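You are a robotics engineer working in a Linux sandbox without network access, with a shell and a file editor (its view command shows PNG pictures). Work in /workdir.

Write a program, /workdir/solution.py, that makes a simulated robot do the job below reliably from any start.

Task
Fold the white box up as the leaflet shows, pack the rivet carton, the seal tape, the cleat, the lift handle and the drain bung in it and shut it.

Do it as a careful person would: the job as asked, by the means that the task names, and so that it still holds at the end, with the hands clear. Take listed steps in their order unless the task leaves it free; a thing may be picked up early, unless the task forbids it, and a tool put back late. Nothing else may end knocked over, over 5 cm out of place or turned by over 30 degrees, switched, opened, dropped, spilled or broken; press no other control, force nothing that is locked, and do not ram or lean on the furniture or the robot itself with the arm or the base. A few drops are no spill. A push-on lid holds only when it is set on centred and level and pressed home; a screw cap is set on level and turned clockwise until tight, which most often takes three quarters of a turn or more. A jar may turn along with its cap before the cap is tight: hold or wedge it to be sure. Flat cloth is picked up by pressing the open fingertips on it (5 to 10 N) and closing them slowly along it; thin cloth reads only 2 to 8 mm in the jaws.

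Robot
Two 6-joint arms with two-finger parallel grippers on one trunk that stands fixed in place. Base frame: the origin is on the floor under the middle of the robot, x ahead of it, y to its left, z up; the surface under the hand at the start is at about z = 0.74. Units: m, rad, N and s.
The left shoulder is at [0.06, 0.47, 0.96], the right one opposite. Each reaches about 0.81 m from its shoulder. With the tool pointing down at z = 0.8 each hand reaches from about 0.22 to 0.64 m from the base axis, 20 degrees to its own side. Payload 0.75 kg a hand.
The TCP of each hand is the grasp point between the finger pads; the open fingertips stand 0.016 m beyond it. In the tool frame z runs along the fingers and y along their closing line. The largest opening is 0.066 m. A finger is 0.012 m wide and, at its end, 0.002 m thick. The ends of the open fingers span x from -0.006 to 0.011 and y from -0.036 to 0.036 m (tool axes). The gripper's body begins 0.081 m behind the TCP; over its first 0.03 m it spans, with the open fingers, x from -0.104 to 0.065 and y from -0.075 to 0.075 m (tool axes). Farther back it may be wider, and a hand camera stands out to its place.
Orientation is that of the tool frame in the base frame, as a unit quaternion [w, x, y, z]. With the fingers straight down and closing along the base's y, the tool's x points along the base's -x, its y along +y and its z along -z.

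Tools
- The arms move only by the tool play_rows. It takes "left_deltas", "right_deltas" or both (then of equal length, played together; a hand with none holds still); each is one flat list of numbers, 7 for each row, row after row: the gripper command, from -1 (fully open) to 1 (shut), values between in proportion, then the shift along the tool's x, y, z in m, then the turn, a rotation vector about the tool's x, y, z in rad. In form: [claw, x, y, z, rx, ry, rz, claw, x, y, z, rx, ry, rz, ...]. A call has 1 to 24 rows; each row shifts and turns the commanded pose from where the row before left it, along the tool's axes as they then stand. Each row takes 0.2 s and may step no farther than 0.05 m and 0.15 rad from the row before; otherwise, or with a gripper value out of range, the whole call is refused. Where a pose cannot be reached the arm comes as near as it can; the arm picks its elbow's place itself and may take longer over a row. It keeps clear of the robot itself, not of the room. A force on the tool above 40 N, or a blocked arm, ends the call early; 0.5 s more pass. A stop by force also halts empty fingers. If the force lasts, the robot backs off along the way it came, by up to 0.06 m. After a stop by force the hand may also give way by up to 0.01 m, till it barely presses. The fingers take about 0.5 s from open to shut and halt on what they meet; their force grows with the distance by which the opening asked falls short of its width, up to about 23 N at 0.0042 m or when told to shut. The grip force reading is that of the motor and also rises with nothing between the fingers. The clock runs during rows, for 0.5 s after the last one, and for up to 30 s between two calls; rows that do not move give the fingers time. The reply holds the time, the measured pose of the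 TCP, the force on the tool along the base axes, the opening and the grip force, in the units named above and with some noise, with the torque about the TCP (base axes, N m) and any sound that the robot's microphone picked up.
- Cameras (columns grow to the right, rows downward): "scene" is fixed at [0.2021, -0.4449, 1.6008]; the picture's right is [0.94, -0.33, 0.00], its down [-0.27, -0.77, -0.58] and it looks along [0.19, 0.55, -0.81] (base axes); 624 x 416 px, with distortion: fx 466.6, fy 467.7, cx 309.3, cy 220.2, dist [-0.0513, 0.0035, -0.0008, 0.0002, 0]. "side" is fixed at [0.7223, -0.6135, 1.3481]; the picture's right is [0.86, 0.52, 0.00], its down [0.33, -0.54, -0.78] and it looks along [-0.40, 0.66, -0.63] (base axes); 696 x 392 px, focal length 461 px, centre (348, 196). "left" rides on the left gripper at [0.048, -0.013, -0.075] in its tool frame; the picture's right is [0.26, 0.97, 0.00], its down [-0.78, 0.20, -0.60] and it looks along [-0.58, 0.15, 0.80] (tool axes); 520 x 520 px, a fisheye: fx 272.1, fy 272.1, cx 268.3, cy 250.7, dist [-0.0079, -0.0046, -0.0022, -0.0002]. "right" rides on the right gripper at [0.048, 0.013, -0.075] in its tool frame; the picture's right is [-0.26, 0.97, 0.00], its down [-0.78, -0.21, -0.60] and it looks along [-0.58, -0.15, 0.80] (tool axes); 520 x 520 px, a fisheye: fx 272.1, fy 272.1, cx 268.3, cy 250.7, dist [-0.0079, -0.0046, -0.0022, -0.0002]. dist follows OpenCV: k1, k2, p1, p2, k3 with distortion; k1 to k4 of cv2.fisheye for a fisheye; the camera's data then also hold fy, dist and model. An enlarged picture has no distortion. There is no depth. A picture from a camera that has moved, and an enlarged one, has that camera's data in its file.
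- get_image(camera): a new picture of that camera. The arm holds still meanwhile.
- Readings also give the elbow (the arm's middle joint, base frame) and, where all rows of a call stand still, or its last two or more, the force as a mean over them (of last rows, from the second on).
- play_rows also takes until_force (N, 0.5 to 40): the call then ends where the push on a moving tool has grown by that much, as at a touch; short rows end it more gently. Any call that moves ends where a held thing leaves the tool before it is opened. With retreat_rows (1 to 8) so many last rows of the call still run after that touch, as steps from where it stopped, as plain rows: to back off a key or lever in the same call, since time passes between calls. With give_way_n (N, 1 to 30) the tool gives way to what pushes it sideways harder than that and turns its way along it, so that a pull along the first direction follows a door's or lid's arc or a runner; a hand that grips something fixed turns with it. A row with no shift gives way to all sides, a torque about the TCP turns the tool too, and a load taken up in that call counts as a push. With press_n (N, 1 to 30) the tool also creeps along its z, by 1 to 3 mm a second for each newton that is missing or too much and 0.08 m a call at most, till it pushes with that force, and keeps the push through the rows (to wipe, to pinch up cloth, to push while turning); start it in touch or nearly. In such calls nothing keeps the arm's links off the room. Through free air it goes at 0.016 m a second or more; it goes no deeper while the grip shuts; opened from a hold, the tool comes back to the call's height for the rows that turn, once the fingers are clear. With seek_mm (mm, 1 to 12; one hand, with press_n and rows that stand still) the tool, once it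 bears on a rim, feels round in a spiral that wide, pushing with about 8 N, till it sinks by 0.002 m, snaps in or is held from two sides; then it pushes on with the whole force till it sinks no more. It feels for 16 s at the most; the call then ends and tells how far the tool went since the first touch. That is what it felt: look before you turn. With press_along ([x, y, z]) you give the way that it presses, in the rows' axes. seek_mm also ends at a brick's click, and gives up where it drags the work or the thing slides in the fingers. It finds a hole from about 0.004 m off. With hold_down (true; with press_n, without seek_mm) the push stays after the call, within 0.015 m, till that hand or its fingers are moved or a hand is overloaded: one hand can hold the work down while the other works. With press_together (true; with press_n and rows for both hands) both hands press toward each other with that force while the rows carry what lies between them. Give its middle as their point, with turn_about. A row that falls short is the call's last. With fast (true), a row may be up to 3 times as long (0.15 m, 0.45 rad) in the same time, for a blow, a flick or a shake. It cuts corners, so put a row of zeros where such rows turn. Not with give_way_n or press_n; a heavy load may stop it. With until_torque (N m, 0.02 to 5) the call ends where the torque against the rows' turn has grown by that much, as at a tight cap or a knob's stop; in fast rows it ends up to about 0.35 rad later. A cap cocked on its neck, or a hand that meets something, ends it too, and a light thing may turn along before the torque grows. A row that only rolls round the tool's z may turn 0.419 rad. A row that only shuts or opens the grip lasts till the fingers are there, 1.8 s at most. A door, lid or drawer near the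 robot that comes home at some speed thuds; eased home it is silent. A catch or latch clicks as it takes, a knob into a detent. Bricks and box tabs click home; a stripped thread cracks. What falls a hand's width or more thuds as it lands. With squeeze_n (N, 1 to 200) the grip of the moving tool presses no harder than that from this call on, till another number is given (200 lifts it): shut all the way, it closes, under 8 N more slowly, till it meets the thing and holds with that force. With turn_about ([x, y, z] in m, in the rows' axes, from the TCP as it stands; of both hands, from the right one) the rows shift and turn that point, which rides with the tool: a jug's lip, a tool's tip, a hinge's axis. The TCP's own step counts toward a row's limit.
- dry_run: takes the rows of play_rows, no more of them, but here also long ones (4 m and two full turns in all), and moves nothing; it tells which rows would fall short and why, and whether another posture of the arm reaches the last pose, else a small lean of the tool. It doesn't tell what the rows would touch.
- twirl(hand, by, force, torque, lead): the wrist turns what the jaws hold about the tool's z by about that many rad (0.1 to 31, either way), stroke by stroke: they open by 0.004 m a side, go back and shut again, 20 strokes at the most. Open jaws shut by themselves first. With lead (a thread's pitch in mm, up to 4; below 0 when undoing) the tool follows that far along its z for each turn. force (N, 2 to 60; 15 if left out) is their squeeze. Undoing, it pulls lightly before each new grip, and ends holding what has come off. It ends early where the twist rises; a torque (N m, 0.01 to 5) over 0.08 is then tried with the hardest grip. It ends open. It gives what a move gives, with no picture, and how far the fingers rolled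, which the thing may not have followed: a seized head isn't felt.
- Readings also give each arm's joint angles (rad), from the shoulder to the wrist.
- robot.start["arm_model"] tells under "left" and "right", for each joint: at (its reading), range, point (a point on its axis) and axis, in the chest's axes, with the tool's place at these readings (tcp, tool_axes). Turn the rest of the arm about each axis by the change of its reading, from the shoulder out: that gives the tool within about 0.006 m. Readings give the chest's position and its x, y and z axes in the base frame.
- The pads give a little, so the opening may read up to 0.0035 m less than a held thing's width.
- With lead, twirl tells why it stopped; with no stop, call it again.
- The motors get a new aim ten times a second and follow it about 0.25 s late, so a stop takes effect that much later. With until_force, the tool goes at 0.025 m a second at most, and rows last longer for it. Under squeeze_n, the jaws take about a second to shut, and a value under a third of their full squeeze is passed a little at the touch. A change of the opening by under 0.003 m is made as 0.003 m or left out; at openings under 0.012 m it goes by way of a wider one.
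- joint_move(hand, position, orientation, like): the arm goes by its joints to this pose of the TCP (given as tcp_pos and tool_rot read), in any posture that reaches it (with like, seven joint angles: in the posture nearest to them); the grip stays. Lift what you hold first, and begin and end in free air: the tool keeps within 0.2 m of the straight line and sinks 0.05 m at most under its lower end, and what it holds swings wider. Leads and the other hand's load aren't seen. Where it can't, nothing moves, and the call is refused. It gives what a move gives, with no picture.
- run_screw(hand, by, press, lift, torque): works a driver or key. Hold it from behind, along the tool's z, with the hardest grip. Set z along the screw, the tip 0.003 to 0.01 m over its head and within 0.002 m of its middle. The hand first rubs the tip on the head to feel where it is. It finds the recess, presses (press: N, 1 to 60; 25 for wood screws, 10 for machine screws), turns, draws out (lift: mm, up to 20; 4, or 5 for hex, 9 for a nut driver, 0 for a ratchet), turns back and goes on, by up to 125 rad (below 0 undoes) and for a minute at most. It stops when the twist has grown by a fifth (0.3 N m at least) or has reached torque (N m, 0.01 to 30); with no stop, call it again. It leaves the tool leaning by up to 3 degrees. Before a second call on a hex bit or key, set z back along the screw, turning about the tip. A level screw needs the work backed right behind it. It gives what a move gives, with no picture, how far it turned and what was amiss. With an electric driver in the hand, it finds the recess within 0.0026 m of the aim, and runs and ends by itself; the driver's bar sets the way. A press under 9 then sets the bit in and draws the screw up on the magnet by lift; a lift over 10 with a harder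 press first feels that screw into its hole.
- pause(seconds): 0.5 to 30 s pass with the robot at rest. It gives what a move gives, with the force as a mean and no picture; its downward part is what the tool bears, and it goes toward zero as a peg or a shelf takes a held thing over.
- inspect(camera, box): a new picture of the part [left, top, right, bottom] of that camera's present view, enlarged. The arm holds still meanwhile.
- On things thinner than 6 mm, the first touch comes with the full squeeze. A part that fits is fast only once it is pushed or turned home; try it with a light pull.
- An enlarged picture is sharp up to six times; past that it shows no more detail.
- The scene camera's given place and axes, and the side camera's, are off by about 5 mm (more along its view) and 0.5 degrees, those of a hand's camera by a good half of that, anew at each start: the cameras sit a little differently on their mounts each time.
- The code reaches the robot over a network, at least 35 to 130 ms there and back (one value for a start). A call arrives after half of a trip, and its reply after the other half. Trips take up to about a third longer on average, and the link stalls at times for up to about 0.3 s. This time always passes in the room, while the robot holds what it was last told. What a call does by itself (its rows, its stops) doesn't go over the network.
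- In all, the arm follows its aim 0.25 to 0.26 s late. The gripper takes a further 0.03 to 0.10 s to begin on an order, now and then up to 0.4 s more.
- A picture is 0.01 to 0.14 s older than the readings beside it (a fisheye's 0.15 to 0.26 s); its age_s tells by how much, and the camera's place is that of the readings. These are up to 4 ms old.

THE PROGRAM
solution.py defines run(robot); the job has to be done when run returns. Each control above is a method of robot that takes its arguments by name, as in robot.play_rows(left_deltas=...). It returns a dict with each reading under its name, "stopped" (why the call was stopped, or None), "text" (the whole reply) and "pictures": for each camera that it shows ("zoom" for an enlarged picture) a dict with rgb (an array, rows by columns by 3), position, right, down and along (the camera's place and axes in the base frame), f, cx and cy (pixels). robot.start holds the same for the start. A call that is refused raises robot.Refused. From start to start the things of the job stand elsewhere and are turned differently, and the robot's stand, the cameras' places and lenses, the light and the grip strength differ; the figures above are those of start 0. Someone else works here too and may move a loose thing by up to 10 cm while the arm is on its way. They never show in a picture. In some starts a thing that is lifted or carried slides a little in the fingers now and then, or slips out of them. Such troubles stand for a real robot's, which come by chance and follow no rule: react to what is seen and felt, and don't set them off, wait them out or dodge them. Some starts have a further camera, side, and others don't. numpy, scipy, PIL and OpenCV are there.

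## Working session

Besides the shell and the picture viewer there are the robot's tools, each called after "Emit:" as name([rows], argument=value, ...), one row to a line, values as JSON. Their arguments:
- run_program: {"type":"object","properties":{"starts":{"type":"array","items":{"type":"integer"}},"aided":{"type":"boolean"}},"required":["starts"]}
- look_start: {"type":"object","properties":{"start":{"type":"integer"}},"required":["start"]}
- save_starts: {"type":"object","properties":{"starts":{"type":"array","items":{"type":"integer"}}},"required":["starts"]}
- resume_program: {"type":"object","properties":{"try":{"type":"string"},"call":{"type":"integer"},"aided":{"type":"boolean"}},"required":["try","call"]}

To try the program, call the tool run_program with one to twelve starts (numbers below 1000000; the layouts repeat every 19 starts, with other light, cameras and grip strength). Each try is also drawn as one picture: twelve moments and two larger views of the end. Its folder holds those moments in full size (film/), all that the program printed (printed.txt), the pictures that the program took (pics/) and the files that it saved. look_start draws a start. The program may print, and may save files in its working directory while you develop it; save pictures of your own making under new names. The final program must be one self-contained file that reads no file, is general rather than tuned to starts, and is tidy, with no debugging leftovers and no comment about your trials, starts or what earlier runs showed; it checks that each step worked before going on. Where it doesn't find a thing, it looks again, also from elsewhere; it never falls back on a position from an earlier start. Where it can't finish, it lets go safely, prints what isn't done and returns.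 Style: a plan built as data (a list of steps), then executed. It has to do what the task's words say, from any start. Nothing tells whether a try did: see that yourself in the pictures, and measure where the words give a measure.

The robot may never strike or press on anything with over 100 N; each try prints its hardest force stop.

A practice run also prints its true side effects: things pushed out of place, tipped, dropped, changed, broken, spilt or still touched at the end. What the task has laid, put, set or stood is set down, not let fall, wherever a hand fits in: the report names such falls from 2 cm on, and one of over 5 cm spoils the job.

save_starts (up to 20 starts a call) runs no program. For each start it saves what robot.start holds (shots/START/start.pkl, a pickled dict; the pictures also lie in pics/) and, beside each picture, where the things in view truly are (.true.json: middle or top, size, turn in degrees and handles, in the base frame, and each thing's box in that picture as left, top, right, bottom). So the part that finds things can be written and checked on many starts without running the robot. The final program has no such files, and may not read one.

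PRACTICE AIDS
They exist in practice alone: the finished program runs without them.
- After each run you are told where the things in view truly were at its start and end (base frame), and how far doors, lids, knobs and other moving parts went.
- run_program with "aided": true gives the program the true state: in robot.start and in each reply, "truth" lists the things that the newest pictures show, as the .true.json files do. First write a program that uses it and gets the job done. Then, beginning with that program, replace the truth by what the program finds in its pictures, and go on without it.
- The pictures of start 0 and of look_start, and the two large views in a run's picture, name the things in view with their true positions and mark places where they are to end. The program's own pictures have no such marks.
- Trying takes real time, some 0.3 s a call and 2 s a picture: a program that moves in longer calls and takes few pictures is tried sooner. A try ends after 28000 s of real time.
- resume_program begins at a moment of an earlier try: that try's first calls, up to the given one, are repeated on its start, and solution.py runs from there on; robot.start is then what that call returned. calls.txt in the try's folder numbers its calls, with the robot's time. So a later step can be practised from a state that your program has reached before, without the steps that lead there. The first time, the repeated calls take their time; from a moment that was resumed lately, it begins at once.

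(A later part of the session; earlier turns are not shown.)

Emit:
run_program(starts=[319,316,322,324,321], aided=true)

```text
start 319: the program ran to its end; ended at 1064 s after 598 calls; force stops 0; side effects: none; picture: runs/108_start319/film.png
truly, at the start (base frame, m): white box middle [0.329, 0.251, 0.741], turned 28.0 degrees; rivet carton middle [0.441, -0.058, 0.75], turned -123.0 degrees; white box inside top [0.328, 0.252, 0.743], turned 28.0 degrees; seal tape middle [0.401, -0.154, 0.749], turned -178.0 degrees; cleat middle [0.583, -0.077, 0.749], turned 124.0 degrees; lift handle middle [0.279, -0.141, 0.75], turned -32.0 degrees; drain bung middle [0.281, -0.037, 0.75], turned 15.0 degrees; lamp rocker middle [0.32, -0.28, 0.759], turned -87.0 degrees; white box front wall middle [0.376, 0.161, 0.741], turned to -0.0 degrees (shut 90.0, open 0.0); white box wall top middle [0.389, 0.136, 0.741], turned to -0.0 degrees (shut 90.0, open 0.0); white box back wall middle [0.281, 0.34, 0.741], turned to -0.0 degrees (shut 90.0, open 0.0); white box right side middle [0.44, 0.309, 0.741], turned to 0.0 degrees (shut 90.0, open 0.0); white box left side middle [0.217, 0.192, 0.741], turned to 0.0 degrees (shut 90.0, open 0.0); voltmeter middle [0.405, -0.295, 0.754], turned -86.0 degrees; white box inner wall middle [0.401, 0.112, 0.741], turned to -0.0 degrees (shut 90.0, open 0.0); white box right front ear middle [0.488, 0.219, 0.741], turned to -0.0 degrees (shut 90.0, open 0.0)
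truly, at the end (base frame, m): white box middle [0.347, 0.106, 0.741], turned -12.0 degrees; rivet carton middle [0.376, 0.097, 0.753], turned -101.0 degrees; white box inside top [0.348, 0.108, 0.743], turned -12.0 degrees; seal tape middle [0.319, 0.084, 0.752], turned -97.0 degrees; cleat middle [0.288, 0.122, 0.752], turned 79.0 degrees; lift handle middle [0.418, 0.087, 0.75], turned -103.0 degrees; drain bung middle [0.33, 0.14, 0.753], turned 79.0 degrees; lamp rocker middle [0.32, -0.392, 0.759], turned -88.0 degrees; horn rocker middle [0.32, -0.448, 0.759], turned -92.0 degrees; lamp rocker middle [0.32, -0.336, 0.759], turned -94.0 degrees; lamp rocker middle [0.32, -0.28, 0.759], turned -87.0 degrees; power outlet barrel middle [0.405, -0.37, 0.76], turned -90.0 degrees; main switch grip middle [0.405, -0.438, 0.756], turned -96.0 degrees; voltmeter middle [0.405, -0.295, 0.754], turned -86.0 degrees; cube relay middle [0.48, -0.371, 0.758], turned -93.0 degrees; cube relay middle [0.48, -0.305, 0.758], turned -85.0 degrees
truly, parts that move: white box front wall turns from 90 (shut) to 0 (open) degrees: -0 at the start, -2.2 to 90.5 on the way, 89.4 at the end; white box wall top turns from 90 (shut) to 0 (open) degrees: -0 at the start, -0.1 to 97.5 on the way, 88.5 at the end; white box back wall turns from 90 (shut) to 0 (open) degrees: -0 at the start, -1 to 90.5 on the way, 87.5 at the end; white box right side turns from 90 (shut) to 0 (open) degrees: 0 at the start, 0 to 150.6 on the way, 89.2 at the end; white box left side turns from 90 (shut) to 0 (open) degrees: 0 at the start, 0 to 150.5 on the way, 89.7 at the end; white box inner wall turns from 90 (shut) to 0 (open) degrees: -0 at the start, -0 to 109.8 on the way, 90.6 at the end; white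 box right front ear turns from 90 (shut) to 0 (open) degrees: -0 at the start, -35.6 to 153.5 on the way, 89.6 at the end; white box lid turns from 90 (shut) to 0 (open) degrees: -0 at the start, -4.9 to 94.3 on the way, 94.3 at the end

start 316: the program ran to its end; ended at 1065 s after 598 calls; force stops 0; side effects: none; picture: runs/108_start316/film.png
truly, at the start (base frame, m): white box middle [0.414, 0.212, 0.741], turned 1.0 degrees; rivet carton middle [0.304, -0.219, 0.75], turned -29.0 degrees; white box inside top [0.414, 0.214, 0.743], turned 1.0 degrees; seal tape middle [0.539, -0.081, 0.749], turned -146.0 degrees; cleat middle [0.554, -0.271, 0.749], turned 38.0 degrees; lift handle middle [0.353, -0.049, 0.75], turned 119.0 degrees; drain bung middle [0.443, -0.11, 0.75], turned -19.0 degrees; white box left front ear middle [0.29, 0.107, 0.741], turned to -0.0 degrees (shut 90.0, open 0.0); white box front wall middle [0.416, 0.111, 0.741], turned to -0.0 degrees (shut 90.0, open 0.0); white box wall top middle [0.417, 0.083, 0.741], turned to -0.0 degrees (shut 90.0, open 0.0); white box left side middle [0.288, 0.21, 0.741], turned to 0.0 degrees (shut 90.0, open 0.0); white box inner wall middle [0.418, 0.056, 0.741], turned to -0.0 degrees (shut 90.0, open 0.0); white box left back ear middle [0.286, 0.311, 0.741], turned to 0.0 degrees (shut 90.0, open 0.0); white box back wall middle [0.412, 0.314, 0.741], turned to -0.0 degrees (shut 90.0, open 0.0); white box right front ear middle [0.542, 0.113, 0.741], turned to -0.0 degrees (shut 90.0, open 0.0); white box right side middle [0.541, 0.215, 0.741], turned to 0.0 degrees (shut 90.0, open 0.0)
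truly, at the end (base frame, m): white box middle [0.346, 0.11, 0.741], turned -13.0 degrees; rivet carton middle [0.372, 0.099, 0.753], turned -102.0 degrees; white box inside top [0.347, 0.112, 0.743], turned -13.0 degrees; seal tape middle [0.318, 0.09, 0.752], turned -75.0 degrees; cleat middle [0.284, 0.121, 0.752], turned 79.0 degrees; lift handle middle [0.414, 0.093, 0.75], turned -104.0 degrees; drain bung middle [0.331, 0.145, 0.753], turned 78.0 degrees; lamp rocker middle [0.37, -0.386, 0.759], turned -94.0 degrees; lamp rocker middle [0.37, -0.442, 0.759], turned -88.0 degrees; lamp rocker middle [0.37, -0.33, 0.759], turned -87.0 degrees; horn rocker middle [0.37, -0.498, 0.759], turned -92.0 degrees; power outlet barrel middle [0.455, -0.42, 0.76], turned -90.0 degrees; voltmeter middle [0.455, -0.345, 0.754], turned -86.0 degrees; main switch grip middle [0.455, -0.488, 0.756], turned -96.0 degrees; white box left back ear middle [0.29, 0.198, 0.766], turned to 89.4 degrees (shut 90.0, open 0.0); cube relay middle [0.53, -0.421, 0.758], turned -93.0 degrees
truly, parts that move: white box left front ear turns from 90 (shut) to 0 (open) degrees: -0 at the start, -33.5 to 153.4 on the way, 89.6 at the end; white box front wall turns from 90 (shut) to 0 (open) degrees: -0 at the start, -2.9 to 90.7 on the way, 89.4 at the end; white box wall top turns from 90 (shut) to 0 (open) degrees: -0 at the start, -0.1 to 97.4 on the way, 90.3 at the end; white box left side turns from 90 (shut) to 0 (open) degrees: 0 at the start, 0 to 150.1 on the way, 89.6 at the end; white box inner wall turns from 90 (shut) to 0 (open) degrees: -0 at the start, -0 to 111.1 on the way, 88.9 at the end; white box left back ear turns from 90 (shut) to 0 (open) degrees: 0 at the start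, -33.9 to 154.1 on the way, 89.4 at the end; white box back wall turns from 90 (shut) to 0 (open) degrees: -0 at the start, -1 to 90.5 on the way, 87.5 at the end; white box right front ear turns from 90 (shut) to 0 (open) degrees: -0 at the start, -23.2 to 152.9 on the way, 89.6 at the end

start 322: the program ran to its end; ended at 1125 s after 647 calls; force stops 0; side effects: none; picture: runs/108_start322/film.png
truly, at the start (base frame, m): white box middle [0.362, 0.187, 0.741], turned 16.0 degrees; rivet carton middle [0.283, -0.16, 0.75], turned -20.0 degrees; white box inside top [0.362, 0.188, 0.743], turned 16.0 degrees; seal tape middle [0.555, -0.169, 0.749], turned 166.0 degrees; cleat middle [0.403, -0.036, 0.749], turned -156.0 degrees; lift handle middle [0.431, -0.117, 0.75], turned -31.0 degrees; drain bung middle [0.292, -0.063, 0.75], turned 0.0 degrees; lamp rocker middle [0.37, -0.33, 0.759], turned -87.0 degrees; white box left front ear middle [0.27, 0.053, 0.741], turned to -0.0 degrees (shut 90.0, open 0.0); white box left side middle [0.241, 0.151, 0.741], turned to 0.0 degrees (shut 90.0, open 0.0); lamp rocker middle [0.37, -0.386, 0.759], turned -94.0 degrees; voltmeter middle [0.455, -0.345, 0.754], turned -86.0 degrees; white box front wall middle [0.391, 0.09, 0.741], turned to -0.0 degrees (shut 90.0, open 0.0); white box wall top middle [0.399, 0.063, 0.741], turned to -0.0 degrees (shut 90.0, open 0.0); white box inner wall middle [0.407, 0.037, 0.741], turned to -0.0 degrees (shut 90.0, open 0.0); white box left back ear middle [0.213, 0.248, 0.741], turned to 0.0 degrees (shut 90.0, open 0.0)
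truly, at the end (base frame, m): white box middle [0.344, 0.128, 0.741], turned 4.0 degrees; rivet carton middle [0.373, 0.129, 0.753], turned -85.0 degrees; white box inside top [0.344, 0.129, 0.743], turned 4.0 degrees; seal tape middle [0.317, 0.101, 0.752], turned 13.0 degrees; cleat middle [0.28, 0.123, 0.752], turned -86.0 degrees; lift handle middle [0.414, 0.14, 0.75], turned 96.0 degrees; drain bung middle [0.319, 0.155, 0.753], turned 94.0 degrees; lamp rocker middle [0.37, -0.386, 0.759], turned -94.0 degrees; lamp rocker middle [0.37, -0.442, 0.759], turned -88.0 degrees; lamp rocker middle [0.37, -0.33, 0.759], turned -87.0 degrees; horn rocker middle [0.37, -0.498, 0.759], turned -92.0 degrees; power outlet barrel middle [0.455, -0.42, 0.76], turned -90.0 degrees; voltmeter middle [0.455, -0.345, 0.754], turned -86.0 degrees; main switch grip middle [0.455, -0.488, 0.756], turned -96.0 degrees; white box left back ear middle [0.265, 0.196, 0.766], turned to 89.4 degrees (shut 90.0, open 0.0); white box back wall middle [0.339, 0.205, 0.766], turned to 87.5 degrees (shut 90.0, open 0.0)
truly, parts that move: white box left front ear turns from 90 (shut) to 0 (open) degrees: -0 at the start, -26.1 to 154.4 on the way, 89.6 at the end; white box left side turns from 90 (shut) to 0 (open) degrees: 0 at the start, 0 to 147.6 on the way, 89.7 at the end; white box front wall turns from 90 (shut) to 0 (open) degrees: -0 at the start, -2.2 to 90.5 on the way, 89.4 at the end; white box wall top turns from 90 (shut) to 0 (open) degrees: -0 at the start, -0.1 to 97.4 on the way, 83.8 at the end; white box inner wall turns from 90 (shut) to 0 (open) degrees: -0 at the start, -0 to 109.9 on the way, 95.3 at the end; white box left back ear turns from 90 (shut) to 0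 (open) degrees: 0 at the start, -26.4 to 154.3 on the way, 89.4 at the end; white box lid flap turns from 90 (shut) to 0 (open) degrees: 0 at the start, -10.1 to 117.1 on the way, 86 at the end; white box lid turns from 90 (shut) to 0 (open) degrees: 0 at the start, -5.2 to 93.7 on the way, 93.7 at the end

start 324: the program ran to its end; ended at 982 s after 551 calls; force stops 0; side effects: none; picture: runs/108_start324/film.png
truly, at the start (base frame, m): white box middle [0.31, 0.175, 0.741], turned -1.0 degrees; rivet carton middle [0.394, -0.08, 0.75], turned -134.0 degrees; white box inside top [0.31, 0.177, 0.743], turned -1.0 degrees; seal tape middle [0.524, -0.23, 0.749], turned -107.0 degrees; cleat middle [0.368, -0.257, 0.749], turned 150.0 degrees; lift handle middle [0.513, -0.061, 0.75], turned 115.0 degrees; drain bung middle [0.295, -0.109, 0.75], turned 32.0 degrees; lamp rocker middle [0.37, -0.33, 0.759], turned -87.0 degrees; voltmeter middle [0.455, -0.345, 0.754], turned -86.0 degrees; lamp rocker middle [0.37, -0.386, 0.759], turned -94.0 degrees; white box front wall middle [0.308, 0.074, 0.741], turned to -0.0 degrees (shut 90.0, open 0.0); white box wall top middle [0.307, 0.046, 0.741], turned to -0.0 degrees (shut 90.0, open 0.0); white box right side middle [0.436, 0.173, 0.741], turned to 0.0 degrees (shut 90.0, open 0.0); white box inner wall middle [0.307, 0.019, 0.741], turned to -0.0 degrees (shut 90.0, open 0.0); white box right front ear middle [0.434, 0.071, 0.741], turned to -0.0 degrees (shut 90.0, open 0.0); cube relay middle [0.53, -0.355, 0.758], turned -85.0 degrees
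truly, at the end (base frame, m): white box middle [0.322, 0.058, 0.741], turned 12.0 degrees; rivet carton middle [0.348, 0.068, 0.753], turned 103.0 degrees; white box inside top [0.322, 0.06, 0.743], turned 12.0 degrees; seal tape middle [0.311, 0.032, 0.752], turned 126.0 degrees; lift handle middle [0.39, 0.069, 0.753], turned 101.0 degrees; drain bung middle [0.299, 0.083, 0.753], turned 103.0 degrees; lamp rocker middle [0.37, -0.386, 0.759], turned -94.0 degrees; lamp rocker middle [0.37, -0.442, 0.759], turned -88.0 degrees; horn rocker middle [0.37, -0.498, 0.759], turned -92.0 degrees; lamp rocker middle [0.395, -0.334, 0.759], turned -106.0 degrees; power outlet barrel middle [0.455, -0.42, 0.76], turned -90.0 degrees; voltmeter middle [0.455, -0.345, 0.754], turned -86.0 degrees; main switch grip middle [0.455, -0.488, 0.756], turned -96.0 degrees; cube relay middle [0.53, -0.421, 0.758], turned -93.0 degrees; cube relay middle [0.53, -0.355, 0.758], turned -85.0 degrees; white box back wall middle [0.306, 0.134, 0.766], turned to 87.5 degrees (shut 90.0, open 0.0)
truly, parts that move: white box front wall turns from 90 (shut) to 0 (open) degrees: -0 at the start, -1.6 to 90.7 on the way, 89.4 at the end; white box wall top turns from 90 (shut) to 0 (open) degrees: -0 at the start, -0.1 to 97.4 on the way, 91.1 at the end; white box right side turns from 90 (shut) to 0 (open) degrees: 0 at the start, 0 to 147.7 on the way, 89.7 at the end; white box inner wall turns from 90 (shut) to 0 (open) degrees: -0 at the start, -0 to 110.3 on the way, 88.1 at the end; white box right front ear turns from 90 (shut) to 0 (open) degrees: -0 at the start, -26.6 to 154 on the way, 89.6 at the end; white box lid flap turns from 90 (shut) to 0 (open) degrees: 0 at the start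, -11.3 to 117.6 on the way, 86.1 at the end; white box lid turns from 90 (shut) to 0 (open) degrees: 0 at the start, -7.1 to 93.6 on the way, 93.6 at the end; white box left lid wing turns from 90 (shut) to 0 (open) degrees: 0 at the start, 0 to 166.8 on the way, 95.7 at the end

start 321: the program ran to its end; ended at 1023 s after 569 calls; force stops 0; side effects: none; picture: runs/108_start321/film.png
truly, at the start (base frame, m): white box middle [0.331, 0.182, 0.741], turned 34.0 degrees; rivet carton middle [0.511, -0.04, 0.75], turned 90.0 degrees; white box inside top [0.33, 0.183, 0.743], turned 34.0 degrees; seal tape middle [0.504, -0.235, 0.749], turned 27.0 degrees; cleat middle [0.569, -0.124, 0.749], turned 178.0 degrees; lift handle middle [0.417, -0.061, 0.75], turned 60.0 degrees; drain bung middle [0.411, -0.204, 0.75], turned -23.0 degrees; white box front wall middle [0.387, 0.098, 0.741], turned to -0.0 degrees (shut 90.0, open 0.0); white box wall top middle [0.403, 0.075, 0.741], turned to -0.0 degrees (shut 90.0, open 0.0); white box left front ear middle [0.283, 0.027, 0.741], turned to -0.0 degrees (shut 90.0, open 0.0); white box inner wall middle [0.418, 0.052, 0.741], turned to -0.0 degrees (shut 90.0, open 0.0); white box left side middle [0.226, 0.112, 0.741], turned to 0.0 degrees (shut 90.0, open 0.0); lamp rocker middle [0.32, -0.33, 0.759], turned -87.0 degrees; white box right front ear middle [0.493, 0.167, 0.741], turned to -0.0 degrees (shut 90.0, open 0.0); white box back wall middle [0.274, 0.266, 0.741], turned to -0.0 degrees (shut 90.0, open 0.0); white box right side middle [0.436, 0.252, 0.741], turned to 0.0 degrees (shut 90.0, open 0.0)
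truly, at the end (base frame, m): white box middle [0.353, 0.097, 0.741], turned -12.0 degrees; rivet carton middle [0.381, 0.086, 0.753], turned 79.0 degrees; white box inside top [0.354, 0.098, 0.743], turned -12.0 degrees; seal tape middle [0.334, 0.077, 0.752], turned 53.0 degrees; cleat middle [0.288, 0.11, 0.752], turned -100.0 degrees; lift handle middle [0.423, 0.081, 0.75], turned 79.0 degrees; drain bung middle [0.336, 0.13, 0.753], turned 78.0 degrees; lamp rocker middle [0.32, -0.386, 0.759], turned -94.0 degrees; lamp rocker middle [0.32, -0.442, 0.759], turned -88.0 degrees; lamp rocker middle [0.32, -0.33, 0.759], turned -87.0 degrees; horn rocker middle [0.32, -0.498, 0.759], turned -92.0 degrees; power outlet barrel middle [0.405, -0.42, 0.76], turned -90.0 degrees; voltmeter middle [0.405, -0.345, 0.754], turned -86.0 degrees; main switch grip middle [0.405, -0.488, 0.756], turned -96.0 degrees; cube relay middle [0.48, -0.421, 0.758], turned -93.0 degrees; cube relay middle [0.48, -0.355, 0.758], turned -85.0 degrees
truly, parts that move: white box front wall turns from 90 (shut) to 0 (open) degrees: -0 at the start, -1.5 to 90.5 on the way, 89.4 at the end; white box wall top turns from 90 (shut) to 0 (open) degrees: -0 at the start, -0.1 to 97.5 on the way, 91.2 at the end; white box left front ear turns from 90 (shut) to 0 (open) degrees: -0 at the start, -39.7 to 153.3 on the way, 89.6 at the end; white box inner wall turns from 90 (shut) to 0 (open) degrees: -0 at the start, -0 to 110.9 on the way, 88 at the end; white box left side turns from 90 (shut) to 0 (open) degrees: 0 at the start, 0 to 151.8 on the way, 89.7 at the end; white box right front ear turns from 90 (shut) to 0 (open) degrees: -0 at the start, -54.5 to 153.9 on the way, 89.6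 at the end; white box back wall turns from 90 (shut) to 0 (open) degrees: -0 at the start, -1 to 90.5 on the way, 87.6 at the end; white box right side turns from 90 (shut) to 0 (open) degrees: 0 at the start, 0 to 156.2 on the way, 90 at the end
```

```bash
cd /workdir && cat > /tmp/d.sh <<'E'
for d in runs/$1*; do echo "# $d"; grep -E "DROPPED|true |TROUBLE|== snap.*(pack|away)|Error" $d/out.txt | sed -e 's/  */ /g' -e 's/true \[\([^]]*\)\]/\1/' -e 's/ok True/+/' -e 's/ok False/NO/' -e 's/ t=.*//' -e 's/== snap//' -e 's/pack the //' | cut -c1-90 | uniq | tr '\n' ';' ; echo; done; python3 dev/inside.py $1; python3 /tmp/c4.py $1
E
bash /tmp/d.sh 108
```

```text
# runs/108_start316
 444 rivet carton; 462 seal tape; DROPPED 473; 0.614, -0.332, 0.749 0 +; 495 cleat; DROPPED 507; 0.338, -0.077, 0.75 0 +; DROPPED 524; 0.375, -0.075, 0.747 118 +; 547 lift handle; 566 drain bung; 598 take the hands away;
# runs/108_start319
 444 rivet carton; 460 seal tape; DROPPED 471; 0.642, -0.104, 0.749 180 +; 0.603, -0.146, 0.749 180 +; 505 cleat; DROPPED 517; 0.276, -0.11, 0.747 118 +; DROPPED 531; 0.227, -0.16, 0.747 118 +; 550 lift handle; 566 drain bung; 598 take the hands away;
# runs/108_start321
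 394 rivet carton; 410 seal tape; DROPPED 421; 0.605, -0.097, 0.749 106 +; 0.602, -0.128, 0.749 90 +; 454 cleat; DROPPED 464; 0.43, -0.06, 0.75 0 +; DROPPED 478; 0.463, -0.069, 0.747 118 +; 496 lift handle; 513 drain bung; TROUBLE 544 shut the lid - the lid does not stay shut ['shut_box']; 569 take the hands away;
# runs/108_start322
 TROUBLE 76 fold the far side up - the side did not come off the table ['fold_side', 'star; 471 rivet carton; 500 seal tape; DROPPED 521; 0.446, -0.075, 0.751 167 +; 540 cleat; DROPPED 550; 0.416, -0.143, 0.747 118 +; DROPPED 563; 0.44, -0.137, 0.747 118 +; 0.398, -0.077, 0.747 118 +; 596 lift handle; 614 drain bung; 647 take the hands away;
# runs/108_start324
 395 rivet carton; 423 seal tape; DROPPED 433; 0.345, -0.299, 0.749 90 +; 0.349, -0.256, 0.749 106 +; 462 cleat; DROPPED 472; 0.57, -0.08, 0.747 118 +; DROPPED 484; 0.613, -0.16, 0.75 0 +; 502 lift handle; 518 drain bung; 551 take the hands away;
108_start316 rive[28, -5, 12] seal[-23, -26, 11] clea[-63, -3, 11] lift[70, -1, 9] tilt 118 drai[-22, 31, 12] tilt 11
108_start319 rive[30, -3, 12] seal[-23, -27, 11] clea[-61, 3, 11] tilt 180 lift[73, -4, 9] tilt 118 drai[-24, 30, 12] tilt 11
108_start321 rive[30, -5, 12] seal[-14, -24, 11] clea[-66, -1, 11] tilt 90 lift[72, -1, 9] tilt 118 drai[-23, 29, 12] tilt 11
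108_start322 rive[29, -1, 12] seal[-29, -25, 11] clea[-64, -1, 11] tilt 180 lift[71, 7, 9] tilt 118 drai[-23, 29, 12] tilt 18
108_start324 rive[28, 4, 12] seal[-16, -23, 11] clea[-67, 6, 11] tilt 90 lift[69, -3, 12] drai[-17, 29, 12] tilt 5
108_start319 @189 [5 0 0]
```

```bash
cd /workdir && awk '/snap 513/,0' runs/108_start321/out.txt | cut -c1-170; bash dev/f.sh job shut_box shut_lid; bash dev/f.sh vision splayed
```

```text
== snap 513 pack the drain bung t=933.6
    seen 519 497/886 back~39 off[-1 -3]-0 inner=88(93) top=91(87)
522 lid 59 | l [ 2.9  5.2 96.4] e[ 2.9  5.8 -0.7] F[-3.4  4.6  1.4] g49.9 | r [ -1.9 -80.7  39.7] e[-1.9 -0.7 -0.3] F[-2.4 -5.2  2.1] g0.0
    pic 523 off[-2 -2]1 back=90 lid=58
526 ready 59 | l [ 2.8  3.5 96.8] e[ 2.8  4.1 -0.3] F[-3.9  3.2  1. ] g49.9 | r [ -1.2 -79.2 115.3] e[-1.2 -0.7 -0.2] F[-2.3 -4.7  1.2] g0.0
    pic 527 off[-2 -4]1
528 tuck | l [ 2.2  2.8 96.6] e[ 2.2  3.4 -0.5] F[-4.5  3.9  2.7] g49.9 | r [  2.7 -60.2  95. ] e[ 2.7 -0.1 -1. ] F[-2.2 -7.   2.6] g0.0
    pic 529 off[-2 -4]1 flap=103
530 entry | l [ 2.4 -2.5 82.1] e[ 2.4  4.6 -1.8] F[-3.8  4.6  3.3] g49.7 | r [  0.8 -62.3  67.8] e[ 0.8  0.7 -1.2] F[ 0.2 -1.9  1.8] g0.0
    pic 531 off[-2 -4]1 back=87 flap=107 lid=73
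532 over 76.7 | l [ 3.3 -6.1 72.4] e[ 3.3  4.7 -0.2] F[-3.3  3.7  3.7] g49.7 | r [  1.2 -63.7  56. ] e[ 1.2 -2.7 -4. ] F[-1.  -7.2  2.4] g0.0
    pic 533 off[-2 -3]-0 lid=80
534 in 84 | l [ 2.5 -9.2 61.2] e[ 2.5  3.4 -2.7] F[-0.9  0.7  4.4] g49.9 | r [  0.2 -70.7  62.3] e[0.2 3.3 0.3] F[ 2.7  5.8 -3.6] g0.0
    pic 535 off[-2 -2]-0 flap=90 lid=89
537 down | l [ 1.2 -9.8 50.5] e[ 1.2  3.7 -4.5] F[-3.1  3.1 17.4] g49.9
    pic 538 off[-2 -2]-0 flap=86 lid=94
    seen 544 92/258 back~88 lid~68 off[-3 -2]-0 back=88 inner=88(93) lid=94(68) top=91(87)
  TROUBLE 544 shut the lid - the lid does not stay shut ['shut_box']
    pic 545 off[-3 -2]-0
    seen 555 121/424 back~80 lid~92 flap~57 off[0 6]0 back=88(80) fbe=89 flap=85(57) inner=88(93) lid=94 top=91(87)
    seen 563 142/354 back~84 lid~92 flap~57 off[-1  4]1 back=88 flap=85(57) inner=88(93) lid=94 top=91(87)
    seen 568 166/285 back~88 lid~88 off[-1 -1]0 back=88 lid=94(88) top=91(87)
== snap 568 shut the lid t=1017.1
== snap 569 take the hands away t=1022.7
== snap 569 end t=1022.7
    def shut_box(self):
        if self.box["back"] + self.box["lid"] < 170:
            self.shut_lid()
        self.park("right")
        views = self.watch("left", shift=0.025, loose=dict.fromkeys(("back", "lid"), (0, 95)))
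        require(self.box["back"] + self.box["lid"] >= 170, "the lid does not stay shut")
        require(not any(splayed(self.box, views, side + " wing") for side in SIDES.values()), "a wing sticks out")
    def shut_lid(self):
        """Raise the back wall, fold the lid down with the wings inside, tuck the flap in and press the lid home."""
        rig = self.rig

        def lid_angle():
            _, v, z = self.local("left")
            return np.degrees(np.arctan2(76.5 - v, z - 50.6)) + 1.5

        def paths(box):
            return [{"left": lid_raise(box)[::3], "right": from_front(box, -100, 40)},
                    {"left": [lid_push(box, a, 90) for a in (60, 84)],
                     "right": [flap_push(box, 60, 66, 10), from_front(box, -62, 62)]}]

        rig.ground.mark(self.loose_things())
        if self.box["lid"] < 20:  # a lid that is bent already leaves no room for taking the tray by a side
            self.make_room(paths)
        self.go("right", from_front(self.box, -100, 40).but(gap=0.05), 0.08)
        self.go("left", lid_raise(self.box)[0])
        self.watch(*HANDS, loose={"back": (15, 70)})
        box = self.box
        rig.move(right=[from_front(box, *place) for place in ((-100, 100), (-100, 40), (-80, 40))])
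        self.box = box.copy({"back": 50, "lid": 38})
        rig.move(speed=0.08, left=lid_raise(box))
        rig.move(speed=0.04, left=[lid_push(box, *step) for step in np.linspace((max(box["lid"], 30), 60), (60, 90), 4)])
        show(f"lid {lid_angle():.0f}"), peek(r=0, cams=["right"])
        require(lid_angle() > 53, "the wings did not go in")
        rig.move(right=[from_front(box, -105, z) for z in (50, 115)])
        lid = lid_angle()
        rig.move(right=flap_push(box, lid, box["flap"], 10))
        rig.settle("right", 0.002, tries=2)
        show(f"ready {lid:.0f}"), peek(r=0, cams=["right"])
        rig.move(speed=0.04, right=[flap_push(box, lid, a) for a in (box["flap"], 82, 98)])
        show("tuck"), peek(r=0, cams=["right"])
        rig.move(speed=0.03, left=lid_push(box, 70, 90, 1), right=from_front(box, -63, 69))
        show("entry"), peek(r=0, cams=["right"])
        for place in ((-61, 60), (-55, 64), (-50, 65), (-45, 66)):  # a flap that lands on the wall is pushed off inwards
            rig.move(speed=0.02, left=lid_push(box, 78, 90, 1), right=from_front(box, *place))
            show(f"over {lid_angle():.1f}"), peek(r=0, cams=["right"])
            if lid_angle() > 76:
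                break
        require(lid_angle() > 76, "the flap does not clear the wall")
        rig.move(speed=0.03, left=lid_push(box, 84, 90, 5), right=from_front(box, -74, 62))
        show(f"in {lid_angle():.0f}"), peek(r=0, cams=["right"])
        require(lid_angle() > 80, "the flap did not go in")
        rig.move(right=[from_front(box, -110, 75), from_front(box, -150, 120).but(gap=0.06)])
        rig.move(speed=0.04, rest=10, left=lid_push(box, 90, 90, 16))
        show("down", "left"), peek(r=0, cams=["right"])
        self.box = box.copy({"back": 88, "lid": 92, "flap": 88})
        self.lift("left", by=0.14)
        rig.wait(3)
def splayed(box, views, name):
    """Whether a panel that should be folded is plainly seen sticking out."""
    pick = np.flatnonzero(EDGE_PANEL == INDEX[name])
    return max(sum(v.evidence(box.copy({name: angle}), pick) for v in views) for angle in range(-10, 31, 4)) > 35
```

```bash
cd /workdir && grep -H "does not stay shut" runs/09[4-9]*/out.txt runs/10*/out.txt | cut -c1-100; for f in runs/09[4-9]*/out.txt runs/10*/out.txt; do grep -A2 " down |" $f | grep seen | head -1 | awk '{printf "%s %s %s; ", $3,$4,$5}'; done; echo; bash dev/f.sh job watch find_box pictures; bash dev/f.sh vision scan_crease 2>/dev/null; grep -n "^def " dev/vision.py | tr '\n' ' '; python3 dev/mont.py 3 500 runs/108_start321/p54[2-4]_*.jpg
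```

```text
runs/108_start321/out.txt:  TROUBLE 544 shut the lid - the lid does not stay shut ['shut_box']
159/279 back~92 lid~86; 132/258 back~88 lid~90; 130/295 back~92 lid~86; 175/287 back~92 lid~86; 159/266 back~84 lid~92; 129/238 back~84 lid~94; 149/311 back~92 lid~88; 166/302 back~88 lid~92; 137/259 back~92 lid~86; 137/284 back~84 lid~94; 134/271 back~88 lid~90; 91/234 back~92 lid~88; 159/295 back~84 lid~92; 142/223 back~88 lid~90; 135/260 back~88 lid~90; 153/348 back~92 lid~86; 101/208 back~84 lid~92; 147/243 back~92 lid~86; 192/279 back~88 lid~90; 119/236 back~88 lid~88; 156/269 back~92 lid~86; 157/294 back~92 lid~88; 181/263 back~88 lid~90; 107/203 back~92 lid~84; 122/220 back~88 lid~90; 166/289 back~88 lid~90; 101/197 back~88 lid~90; 116/221 back~92 lid~84; 152/299 back~92 lid~86; 105/178 back~88 lid~88; 118/286 back~88 lid~90; 107/190 back~88 lid~90; 131/280 back~88 lid~86; 168/317 back~84 lid~94; 130/234 back~88 lid~88; 176/262 back~92 lid~86; 143/287 back~92 lid~88; 122/302 back~92 lid~86; 156/349 back~88 lid~88; 152/254 back~92 lid~86; 135/248 back~92 lid~86; 148/247 back~88 lid~88; 195/305 back~88 lid~90; 148/295 back~88 lid~90; 144/259 back~88 lid~90; 92/258 back~88 lid~68; 141/263 back~88 lid~90; 144/216 back~92 lid~86; 
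    def watch(self, *hands, shift=0.012, loose=None):
        """Fit the box to new pictures from the fixed cameras and these hands; gives the pictures."""
        box, views = self.box.copy(), self.pictures(hands, shift)
        matched, sought = locate(box, views, shift, loose or {})
        compare(box, views, matched, sought, loose)
        require(matched.sum() > max(60, 0.3 * sought.sum()), "the box is not seen where it should be")
        self.box = box
        return views
    def find_box(self, creases):
        """Look for the box with both hands, from one side after another. A wing that was not yet turned cannot be square."""
        loose = {name: (-30 if "ear" in name else -4, min(self.box[name] + 55, 100) if "wing" in name else 100)
                 for name in creases}
        for heading in (0, 50, -50):
            x, y = np.clip(self.box.t[:2, 3], (0.3, 0.05), (0.42, 0.3))
            self.tour("left", [((x, y + 0.1, 0.25), 15, -60, 150 + heading)])
            self.tour("right", [((x, y - 0.22, 0.2), 30, 70, 250 + heading)])
            with contextlib.suppress(Trouble):
                return self.watch(*HANDS, shift=0.13, loose=loose)
        raise Trouble("the box was not found")
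    def pictures(self, hands, margin):
        balls = box_balls(self.box)[:, :3]
        middle = (balls.min(0) + balls.max(0)) / 2
        radius = np.linalg.norm(balls - middle, axis=1).max() + margin
        return [self.rig.look(name) if name in HANDS else self.rig.look(name, middle, radius)
                for name in self.rig.lenses if name in hands or name not in HANDS]
8:def box_panels(): 43:def cut_edges(step=0.004): 59:def carried_by(): 71:def in_polygon(p, poly): 225:def nudged(t, x): 229:def difference(a, b): 233:def refine(box, views, reaches, place, creases, slack): 272:def seek_place(box, views, shift, turn, pick=slice(None)): 285:def seek_crease(box, views, name, low, high): 295:def splayed(box, views, name): 301:def seek_lid(box, views): 321:def table_grid(centre, half, cell, z): 327:def find_blank(views, centre, half, yaws, cell=0.005): 354:def sight_blank(view, box): 365:def finger_outline(): 375:def find_mount(views, nominal): 461:def locate(box, views, shift, loose): 
```

View /workdir/pics/a.png

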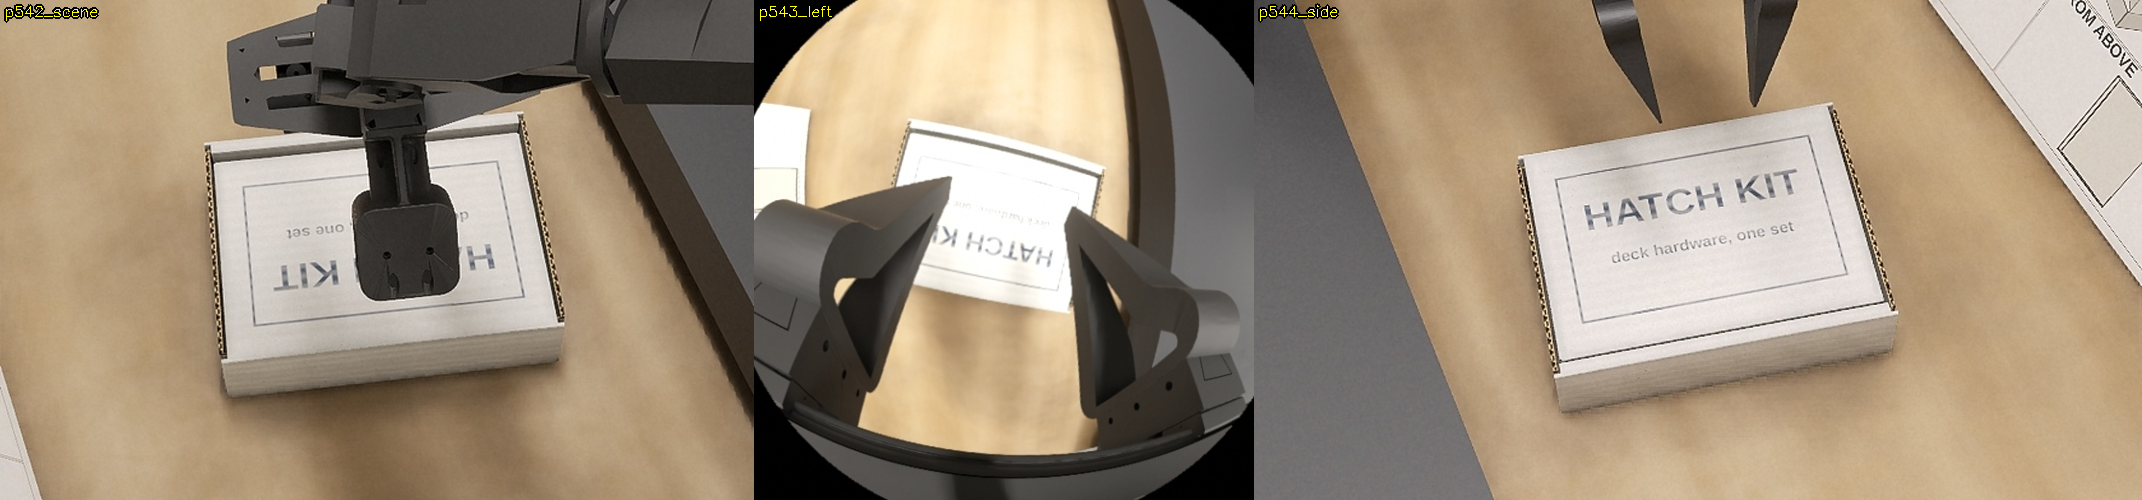

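```bash
cd /workdir && python3 dev/final.py && cp solution.py /tmp/solution_109.py && rm -rf /tmp/dev_ctx15b && cp -r dev /tmp/dev_ctx15b
```

```text
undefined set()
unused []
2187 lines; longest 133
```

Emit:
run_program(starts=[325,326,327,328,329,330,331,332,334,338])

```text
start 325: the program ran to its end; ended at 952 s after 516 calls; force stops 0; side effects: none; picture: runs/109_start325/film.png
truly, at the start (base frame, m): white box middle [0.385, 0.121, 0.741], turned -11.0 degrees; rivet carton middle [0.479, -0.116, 0.75], turned 160.0 degrees; white box inside top [0.386, 0.123, 0.743], turned -11.0 degrees; seal tape middle [0.472, -0.257, 0.749], turned -120.0 degrees; cleat middle [0.575, -0.063, 0.749], turned 158.0 degrees; lift handle middle [0.625, -0.219, 0.75], turned -1.0 degrees; drain bung middle [0.357, -0.17, 0.75], turned 26.0 degrees; white box left side middle [0.261, 0.145, 0.741], turned to 0.0 degrees (shut 90.0, open 0.0); white box front wall middle [0.366, 0.022, 0.741], turned to -0.0 degrees (shut 90.0, open 0.0); white box back wall middle [0.404, 0.221, 0.741], turned to -0.0 degrees (shut 90.0, open 0.0); white box left front ear middle [0.242, 0.044, 0.741], turned to -0.0 degrees (shut 90.0, open 0.0); white box left back ear middle [0.28, 0.244, 0.741], turned to 0.0 degrees (shut 90.0, open 0.0); white box wall top middle [0.361, -0.006, 0.741], turned to -0.0 degrees (shut 90.0, open 0.0); white box inner wall middle [0.356, -0.033, 0.741], turned to -0.0 degrees (shut 90.0, open 0.0); white box right side middle [0.509, 0.098, 0.741], turned to 0.0 degrees (shut 90.0, open 0.0); white box right front ear middle [0.49, -0.003, 0.741], turned to -0.0 degrees (shut 90.0, open 0.0)
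truly, at the end (base frame, m): white box middle [0.355, 0.073, 0.741], turned -12.0 degrees; rivet carton middle [0.382, 0.065, 0.753], turned -101.0 degrees; white box inside top [0.355, 0.074, 0.743], turned -12.0 degrees; seal tape middle [0.329, 0.05, 0.752], turned -87.0 degrees; cleat middle [0.291, 0.083, 0.752], turned -101.0 degrees; lift handle middle [0.419, 0.059, 0.753], turned 78.0 degrees; drain bung middle [0.34, 0.104, 0.753], turned 78.0 degrees; lamp rocker middle [0.37, -0.386, 0.759], turned -94.0 degrees; lamp rocker middle [0.37, -0.442, 0.759], turned -88.0 degrees; lamp rocker middle [0.37, -0.33, 0.759], turned -87.0 degrees; horn rocker middle [0.37, -0.498, 0.759], turned -92.0 degrees; power outlet barrel middle [0.455, -0.42, 0.76], turned -90.0 degrees; voltmeter middle [0.455, -0.345, 0.754], turned -86.0 degrees; main switch grip middle [0.455, -0.488, 0.756], turned -96.0 degrees; cube relay middle [0.53, -0.421, 0.758], turned -93.0 degrees; cube relay middle [0.53, -0.355, 0.758], turned -85.0 degrees
truly, parts that move: white box left side turns from 90 (shut) to 0 (open) degrees: 0 at the start, 0 to 147.4 on the way, 89.1 at the end; white box front wall turns from 90 (shut) to 0 (open) degrees: -0 at the start, -2.7 to 90.9 on the way, 89.4 at the end; white box back wall turns from 90 (shut) to 0 (open) degrees: -0 at the start, -1 to 90.5 on the way, 87.9 at the end; white box left front ear turns from 90 (shut) to 0 (open) degrees: -0 at the start, -25.5 to 153.9 on the way, 89.6 at the end; white box left back ear turns from 90 (shut) to 0 (open) degrees: 0 at the start, -25.8 to 154.6 on the way, 86.2 at the end; white box wall top turns from 90 (shut) to 0 (open) degrees: -0 at the start, -0.1 to 97.3 on the way, 89.1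 at the end; white box inner wall turns from 90 (shut) to 0 (open) degrees: -0 at the start, -0 to 109.8 on the way, 90 at the end; white box right side turns from 90 (shut) to 0 (open) degrees: 0 at the start, 0 to 148.4 on the way, 89.8 at the end
Done: find the blank and the things
Done: fold the far side up
Done: fold the near side up
Done: fold the near back ear in
Done: fold the far back ear in
Done: fold the far front ear in
Done: fold the near front ear in
Done: raise the front wall
Done: roll the inner wall over
Done: press the tabs home
Done: lift the lid off the table
Done: fold the far wing
Done: crease the far wing
Done: fold the near wing
Done: crease the near wing
Done: fold the flap
Done: bring the tray near the things
Done: pack the rivet carton
Done: pack the seal tape
Done: pack the cleat
Done: pack the lift handle
Done: pack the drain bung
Done: shut the lid
Done: take the hands away

start 326: the program ran to its end; ended at 999 s after 557 calls; force stops 0; side effects: none; picture: runs/109_start326/film.png
truly, at the start (base frame, m): white box middle [0.336, 0.142, 0.741], turned 24.0 degrees; rivet carton middle [0.4, -0.235, 0.75], turned 0.0 degrees; white box inside top [0.335, 0.144, 0.743], turned 24.0 degrees; seal tape middle [0.334, -0.148, 0.749], turned 163.0 degrees; cleat middle [0.498, -0.054, 0.749], turned -15.0 degrees; lift handle middle [0.548, -0.193, 0.75], turned 118.0 degrees; drain bung middle [0.45, -0.172, 0.75], turned -18.0 degrees; lamp rocker middle [0.32, -0.28, 0.759], turned -87.0 degrees; white box left front ear middle [0.264, -0.003, 0.741], turned to -0.0 degrees (shut 90.0, open 0.0); white box left side middle [0.221, 0.09, 0.741], turned to 0.0 degrees (shut 90.0, open 0.0); white box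 front wall middle [0.378, 0.05, 0.741], turned to -0.0 degrees (shut 90.0, open 0.0); voltmeter middle [0.405, -0.295, 0.754], turned -86.0 degrees; white box wall top middle [0.389, 0.025, 0.741], turned to -0.0 degrees (shut 90.0, open 0.0); lamp rocker middle [0.32, -0.336, 0.759], turned -94.0 degrees; white box inner wall middle [0.401, 0.0, 0.741], turned to -0.0 degrees (shut 90.0, open 0.0); cube relay middle [0.48, -0.305, 0.758], turned -85.0 degrees
truly, at the end (base frame, m): white box middle [0.333, 0.084, 0.741], turned -1.0 degrees; rivet carton middle [0.36, 0.081, 0.753], turned -91.0 degrees; white box inside top [0.333, 0.085, 0.743], turned -1.0 degrees; seal tape middle [0.313, 0.056, 0.752], turned 10.0 degrees; cleat middle [0.271, 0.09, 0.752], turned 89.0 degrees; lift handle middle [0.398, 0.082, 0.753], turned 89.0 degrees; drain bung middle [0.311, 0.117, 0.753], turned 88.0 degrees; lamp rocker middle [0.32, -0.392, 0.759], turned -88.0 degrees; horn rocker middle [0.32, -0.448, 0.759], turned -92.0 degrees; lamp rocker middle [0.32, -0.336, 0.759], turned -94.0 degrees; lamp rocker middle [0.32, -0.28, 0.759], turned -87.0 degrees; power outlet barrel middle [0.405, -0.37, 0.76], turned -90.0 degrees; main switch grip middle [0.405, -0.438, 0.756], turned -96.0 degrees; voltmeter middle [0.404, -0.301, 0.754], turned -88.0 degrees; cube relay middle [0.48, -0.371, 0.758], turned -93.0 degrees; cube relay middle [0.48, -0.305, 0.758], turned -85.0 degrees
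truly, parts that move: white box left front ear turns from 90 (shut) to 0 (open) degrees: -0 at the start, -20.5 to 153.6 on the way, 89.6 at the end; white box left side turns from 90 (shut) to 0 (open) degrees: 0 at the start, 0 to 145.5 on the way, 89.7 at the end; white box front wall turns from 90 (shut) to 0 (open) degrees: -0 at the start, -2.7 to 90.7 on the way, 89.4 at the end; white box wall top turns from 90 (shut) to 0 (open) degrees: -0 at the start, -0.1 to 97.3 on the way, 88.5 at the end; white box inner wall turns from 90 (shut) to 0 (open) degrees: -0 at the start, -0 to 110.1 on the way, 90.6 at the end; white box lid flap turns from 90 (shut) to 0 (open) degrees: 0 at the start, -6.4 to 115.4 on the way, 85.9 at the end; white box lid turns from 90 (shut) to 0 (open) degrees: 0 at the start, -1 to 93.8 on the way, 93.8 at the end; white box back wall turns from 90 (shut) to 0 (open) degrees: -0 at the start, -1 to 90.5 on the way, 87.5 at the end
Done: find the blank and the things
Done: fold the far side up
Done: fold the near side up
Done: fold the near back ear in
Done: fold the far back ear in
Done: fold the far front ear in
Done: fold the near front ear in
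Done: raise the front wall
Done: roll the inner wall over (attempt 2)
Done: press the tabs home
Done: lift the lid off the table
Done: fold the far wing
Done: crease the far wing
Done: fold the near wing
Done: crease the near wing
Done: fold the flap
Done: bring the tray near the things
Done: pack the rivet carton
Done: pack the seal tape
Done: pack the cleat
Done: pack the lift handle
Done: pack the drain bung
Done: shut the lid
Done: take the hands away

start 327: the program ran to its end; ended at 979 s after 533 calls; force stops 0; side effects: none; picture: runs/109_start327/film.png
truly, at the start (base frame, m): white box middle [0.484, 0.214, 0.741], turned 4.0 degrees; rivet carton middle [0.32, -0.048, 0.75], turned 129.0 degrees; white box inside top [0.484, 0.215, 0.743], turned 4.0 degrees; seal tape middle [0.55, -0.033, 0.749], turned 18.0 degrees; cleat middle [0.442, -0.042, 0.749], turned 28.0 degrees; lift handle middle [0.537, -0.129, 0.75], turned 99.0 degrees; drain bung middle [0.435, -0.125, 0.75], turned -22.0 degrees; lamp rocker middle [0.37, -0.23, 0.759], turned -87.0 degrees; white box left side middle [0.358, 0.205, 0.741], turned to 0.0 degrees (shut 90.0, open 0.0); voltmeter middle [0.455, -0.245, 0.754], turned -86.0 degrees; lamp rocker middle [0.37, -0.286, 0.759], turned -94.0 degrees; white box left back ear middle [0.352, 0.306, 0.741], turned to 0.0 degrees (shut 90.0, open 0.0); white box left front ear middle [0.365, 0.103, 0.741], turned to -0.0 degrees (shut 90.0, open 0.0); cube relay middle [0.53, -0.255, 0.758], turned -85.0 degrees; power outlet barrel middle [0.455, -0.32, 0.76], turned -90.0 degrees; lamp rocker middle [0.37, -0.342, 0.759], turned -88.0 degrees
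truly, at the end (base frame, m): white box middle [0.345, 0.123, 0.741], turned 2.0 degrees; rivet carton middle [0.376, 0.129, 0.753], turned 93.0 degrees; white box inside top [0.345, 0.125, 0.743], turned 2.0 degrees; seal tape middle [0.321, 0.094, 0.752], turned 61.0 degrees; cleat middle [0.281, 0.122, 0.752], turned 91.0 degrees; lift handle middle [0.414, 0.126, 0.753], turned -87.0 degrees; drain bung middle [0.322, 0.152, 0.753], turned 92.0 degrees; horn rocker middle [0.37, -0.398, 0.759], turned -92.0 degrees; lamp rocker middle [0.37, -0.342, 0.759], turned -88.0 degrees; lamp rocker middle [0.37, -0.286, 0.759], turned -94.0 degrees; main switch grip middle [0.455, -0.388, 0.756], turned -96.0 degrees; lamp rocker middle [0.37, -0.23, 0.759], turned -87.0 degrees; power outlet barrel middle [0.455, -0.32, 0.76], turned -90.0 degrees; white box left back ear middle [0.268, 0.194, 0.766], turned to 89.4 degrees (shut 90.0, open 0.0); white box back wall middle [0.342, 0.201, 0.766], turned to 87.5 degrees (shut 90.0, open 0.0); voltmeter middle [0.455, -0.245, 0.754], turned -86.0 degrees
truly, parts that move: white box left side turns from 90 (shut) to 0 (open) degrees: 0 at the start, 0 to 147 on the way, 89.4 at the end; white box left back ear turns from 90 (shut) to 0 (open) degrees: 0 at the start, -24.6 to 154.6 on the way, 89.4 at the end; white box left front ear turns from 90 (shut) to 0 (open) degrees: -0 at the start, -24.3 to 153.6 on the way, 89.6 at the end; white box left lid wing turns from 90 (shut) to 0 (open) degrees: 0 at the start, 0 to 166.3 on the way, 94.6 at the end; white box back wall turns from 90 (shut) to 0 (open) degrees: -0 at the start, -1 to 90.5 on the way, 87.5 at the end; white box lid turns from 90 (shut) to 0 (open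) degrees: 0 at the start, -0.6 to 93.6 on the way, 93.6 at the end; white box lid flap turns from 90 (shut) to 0 (open) degrees: 0 at the start, -11.1 to 114.9 on the way, 86 at the end; white box right back ear turns from 90 (shut) to 0 (open) degrees: 0 at the start, -23.5 to 153.1 on the way, 90.1 at the end
Done: find the blank and the things
Done: fold the far side up
Done: fold the near side up
Done: fold the near back ear in
Done: fold the far back ear in
Done: fold the far front ear in
Done: fold the near front ear in
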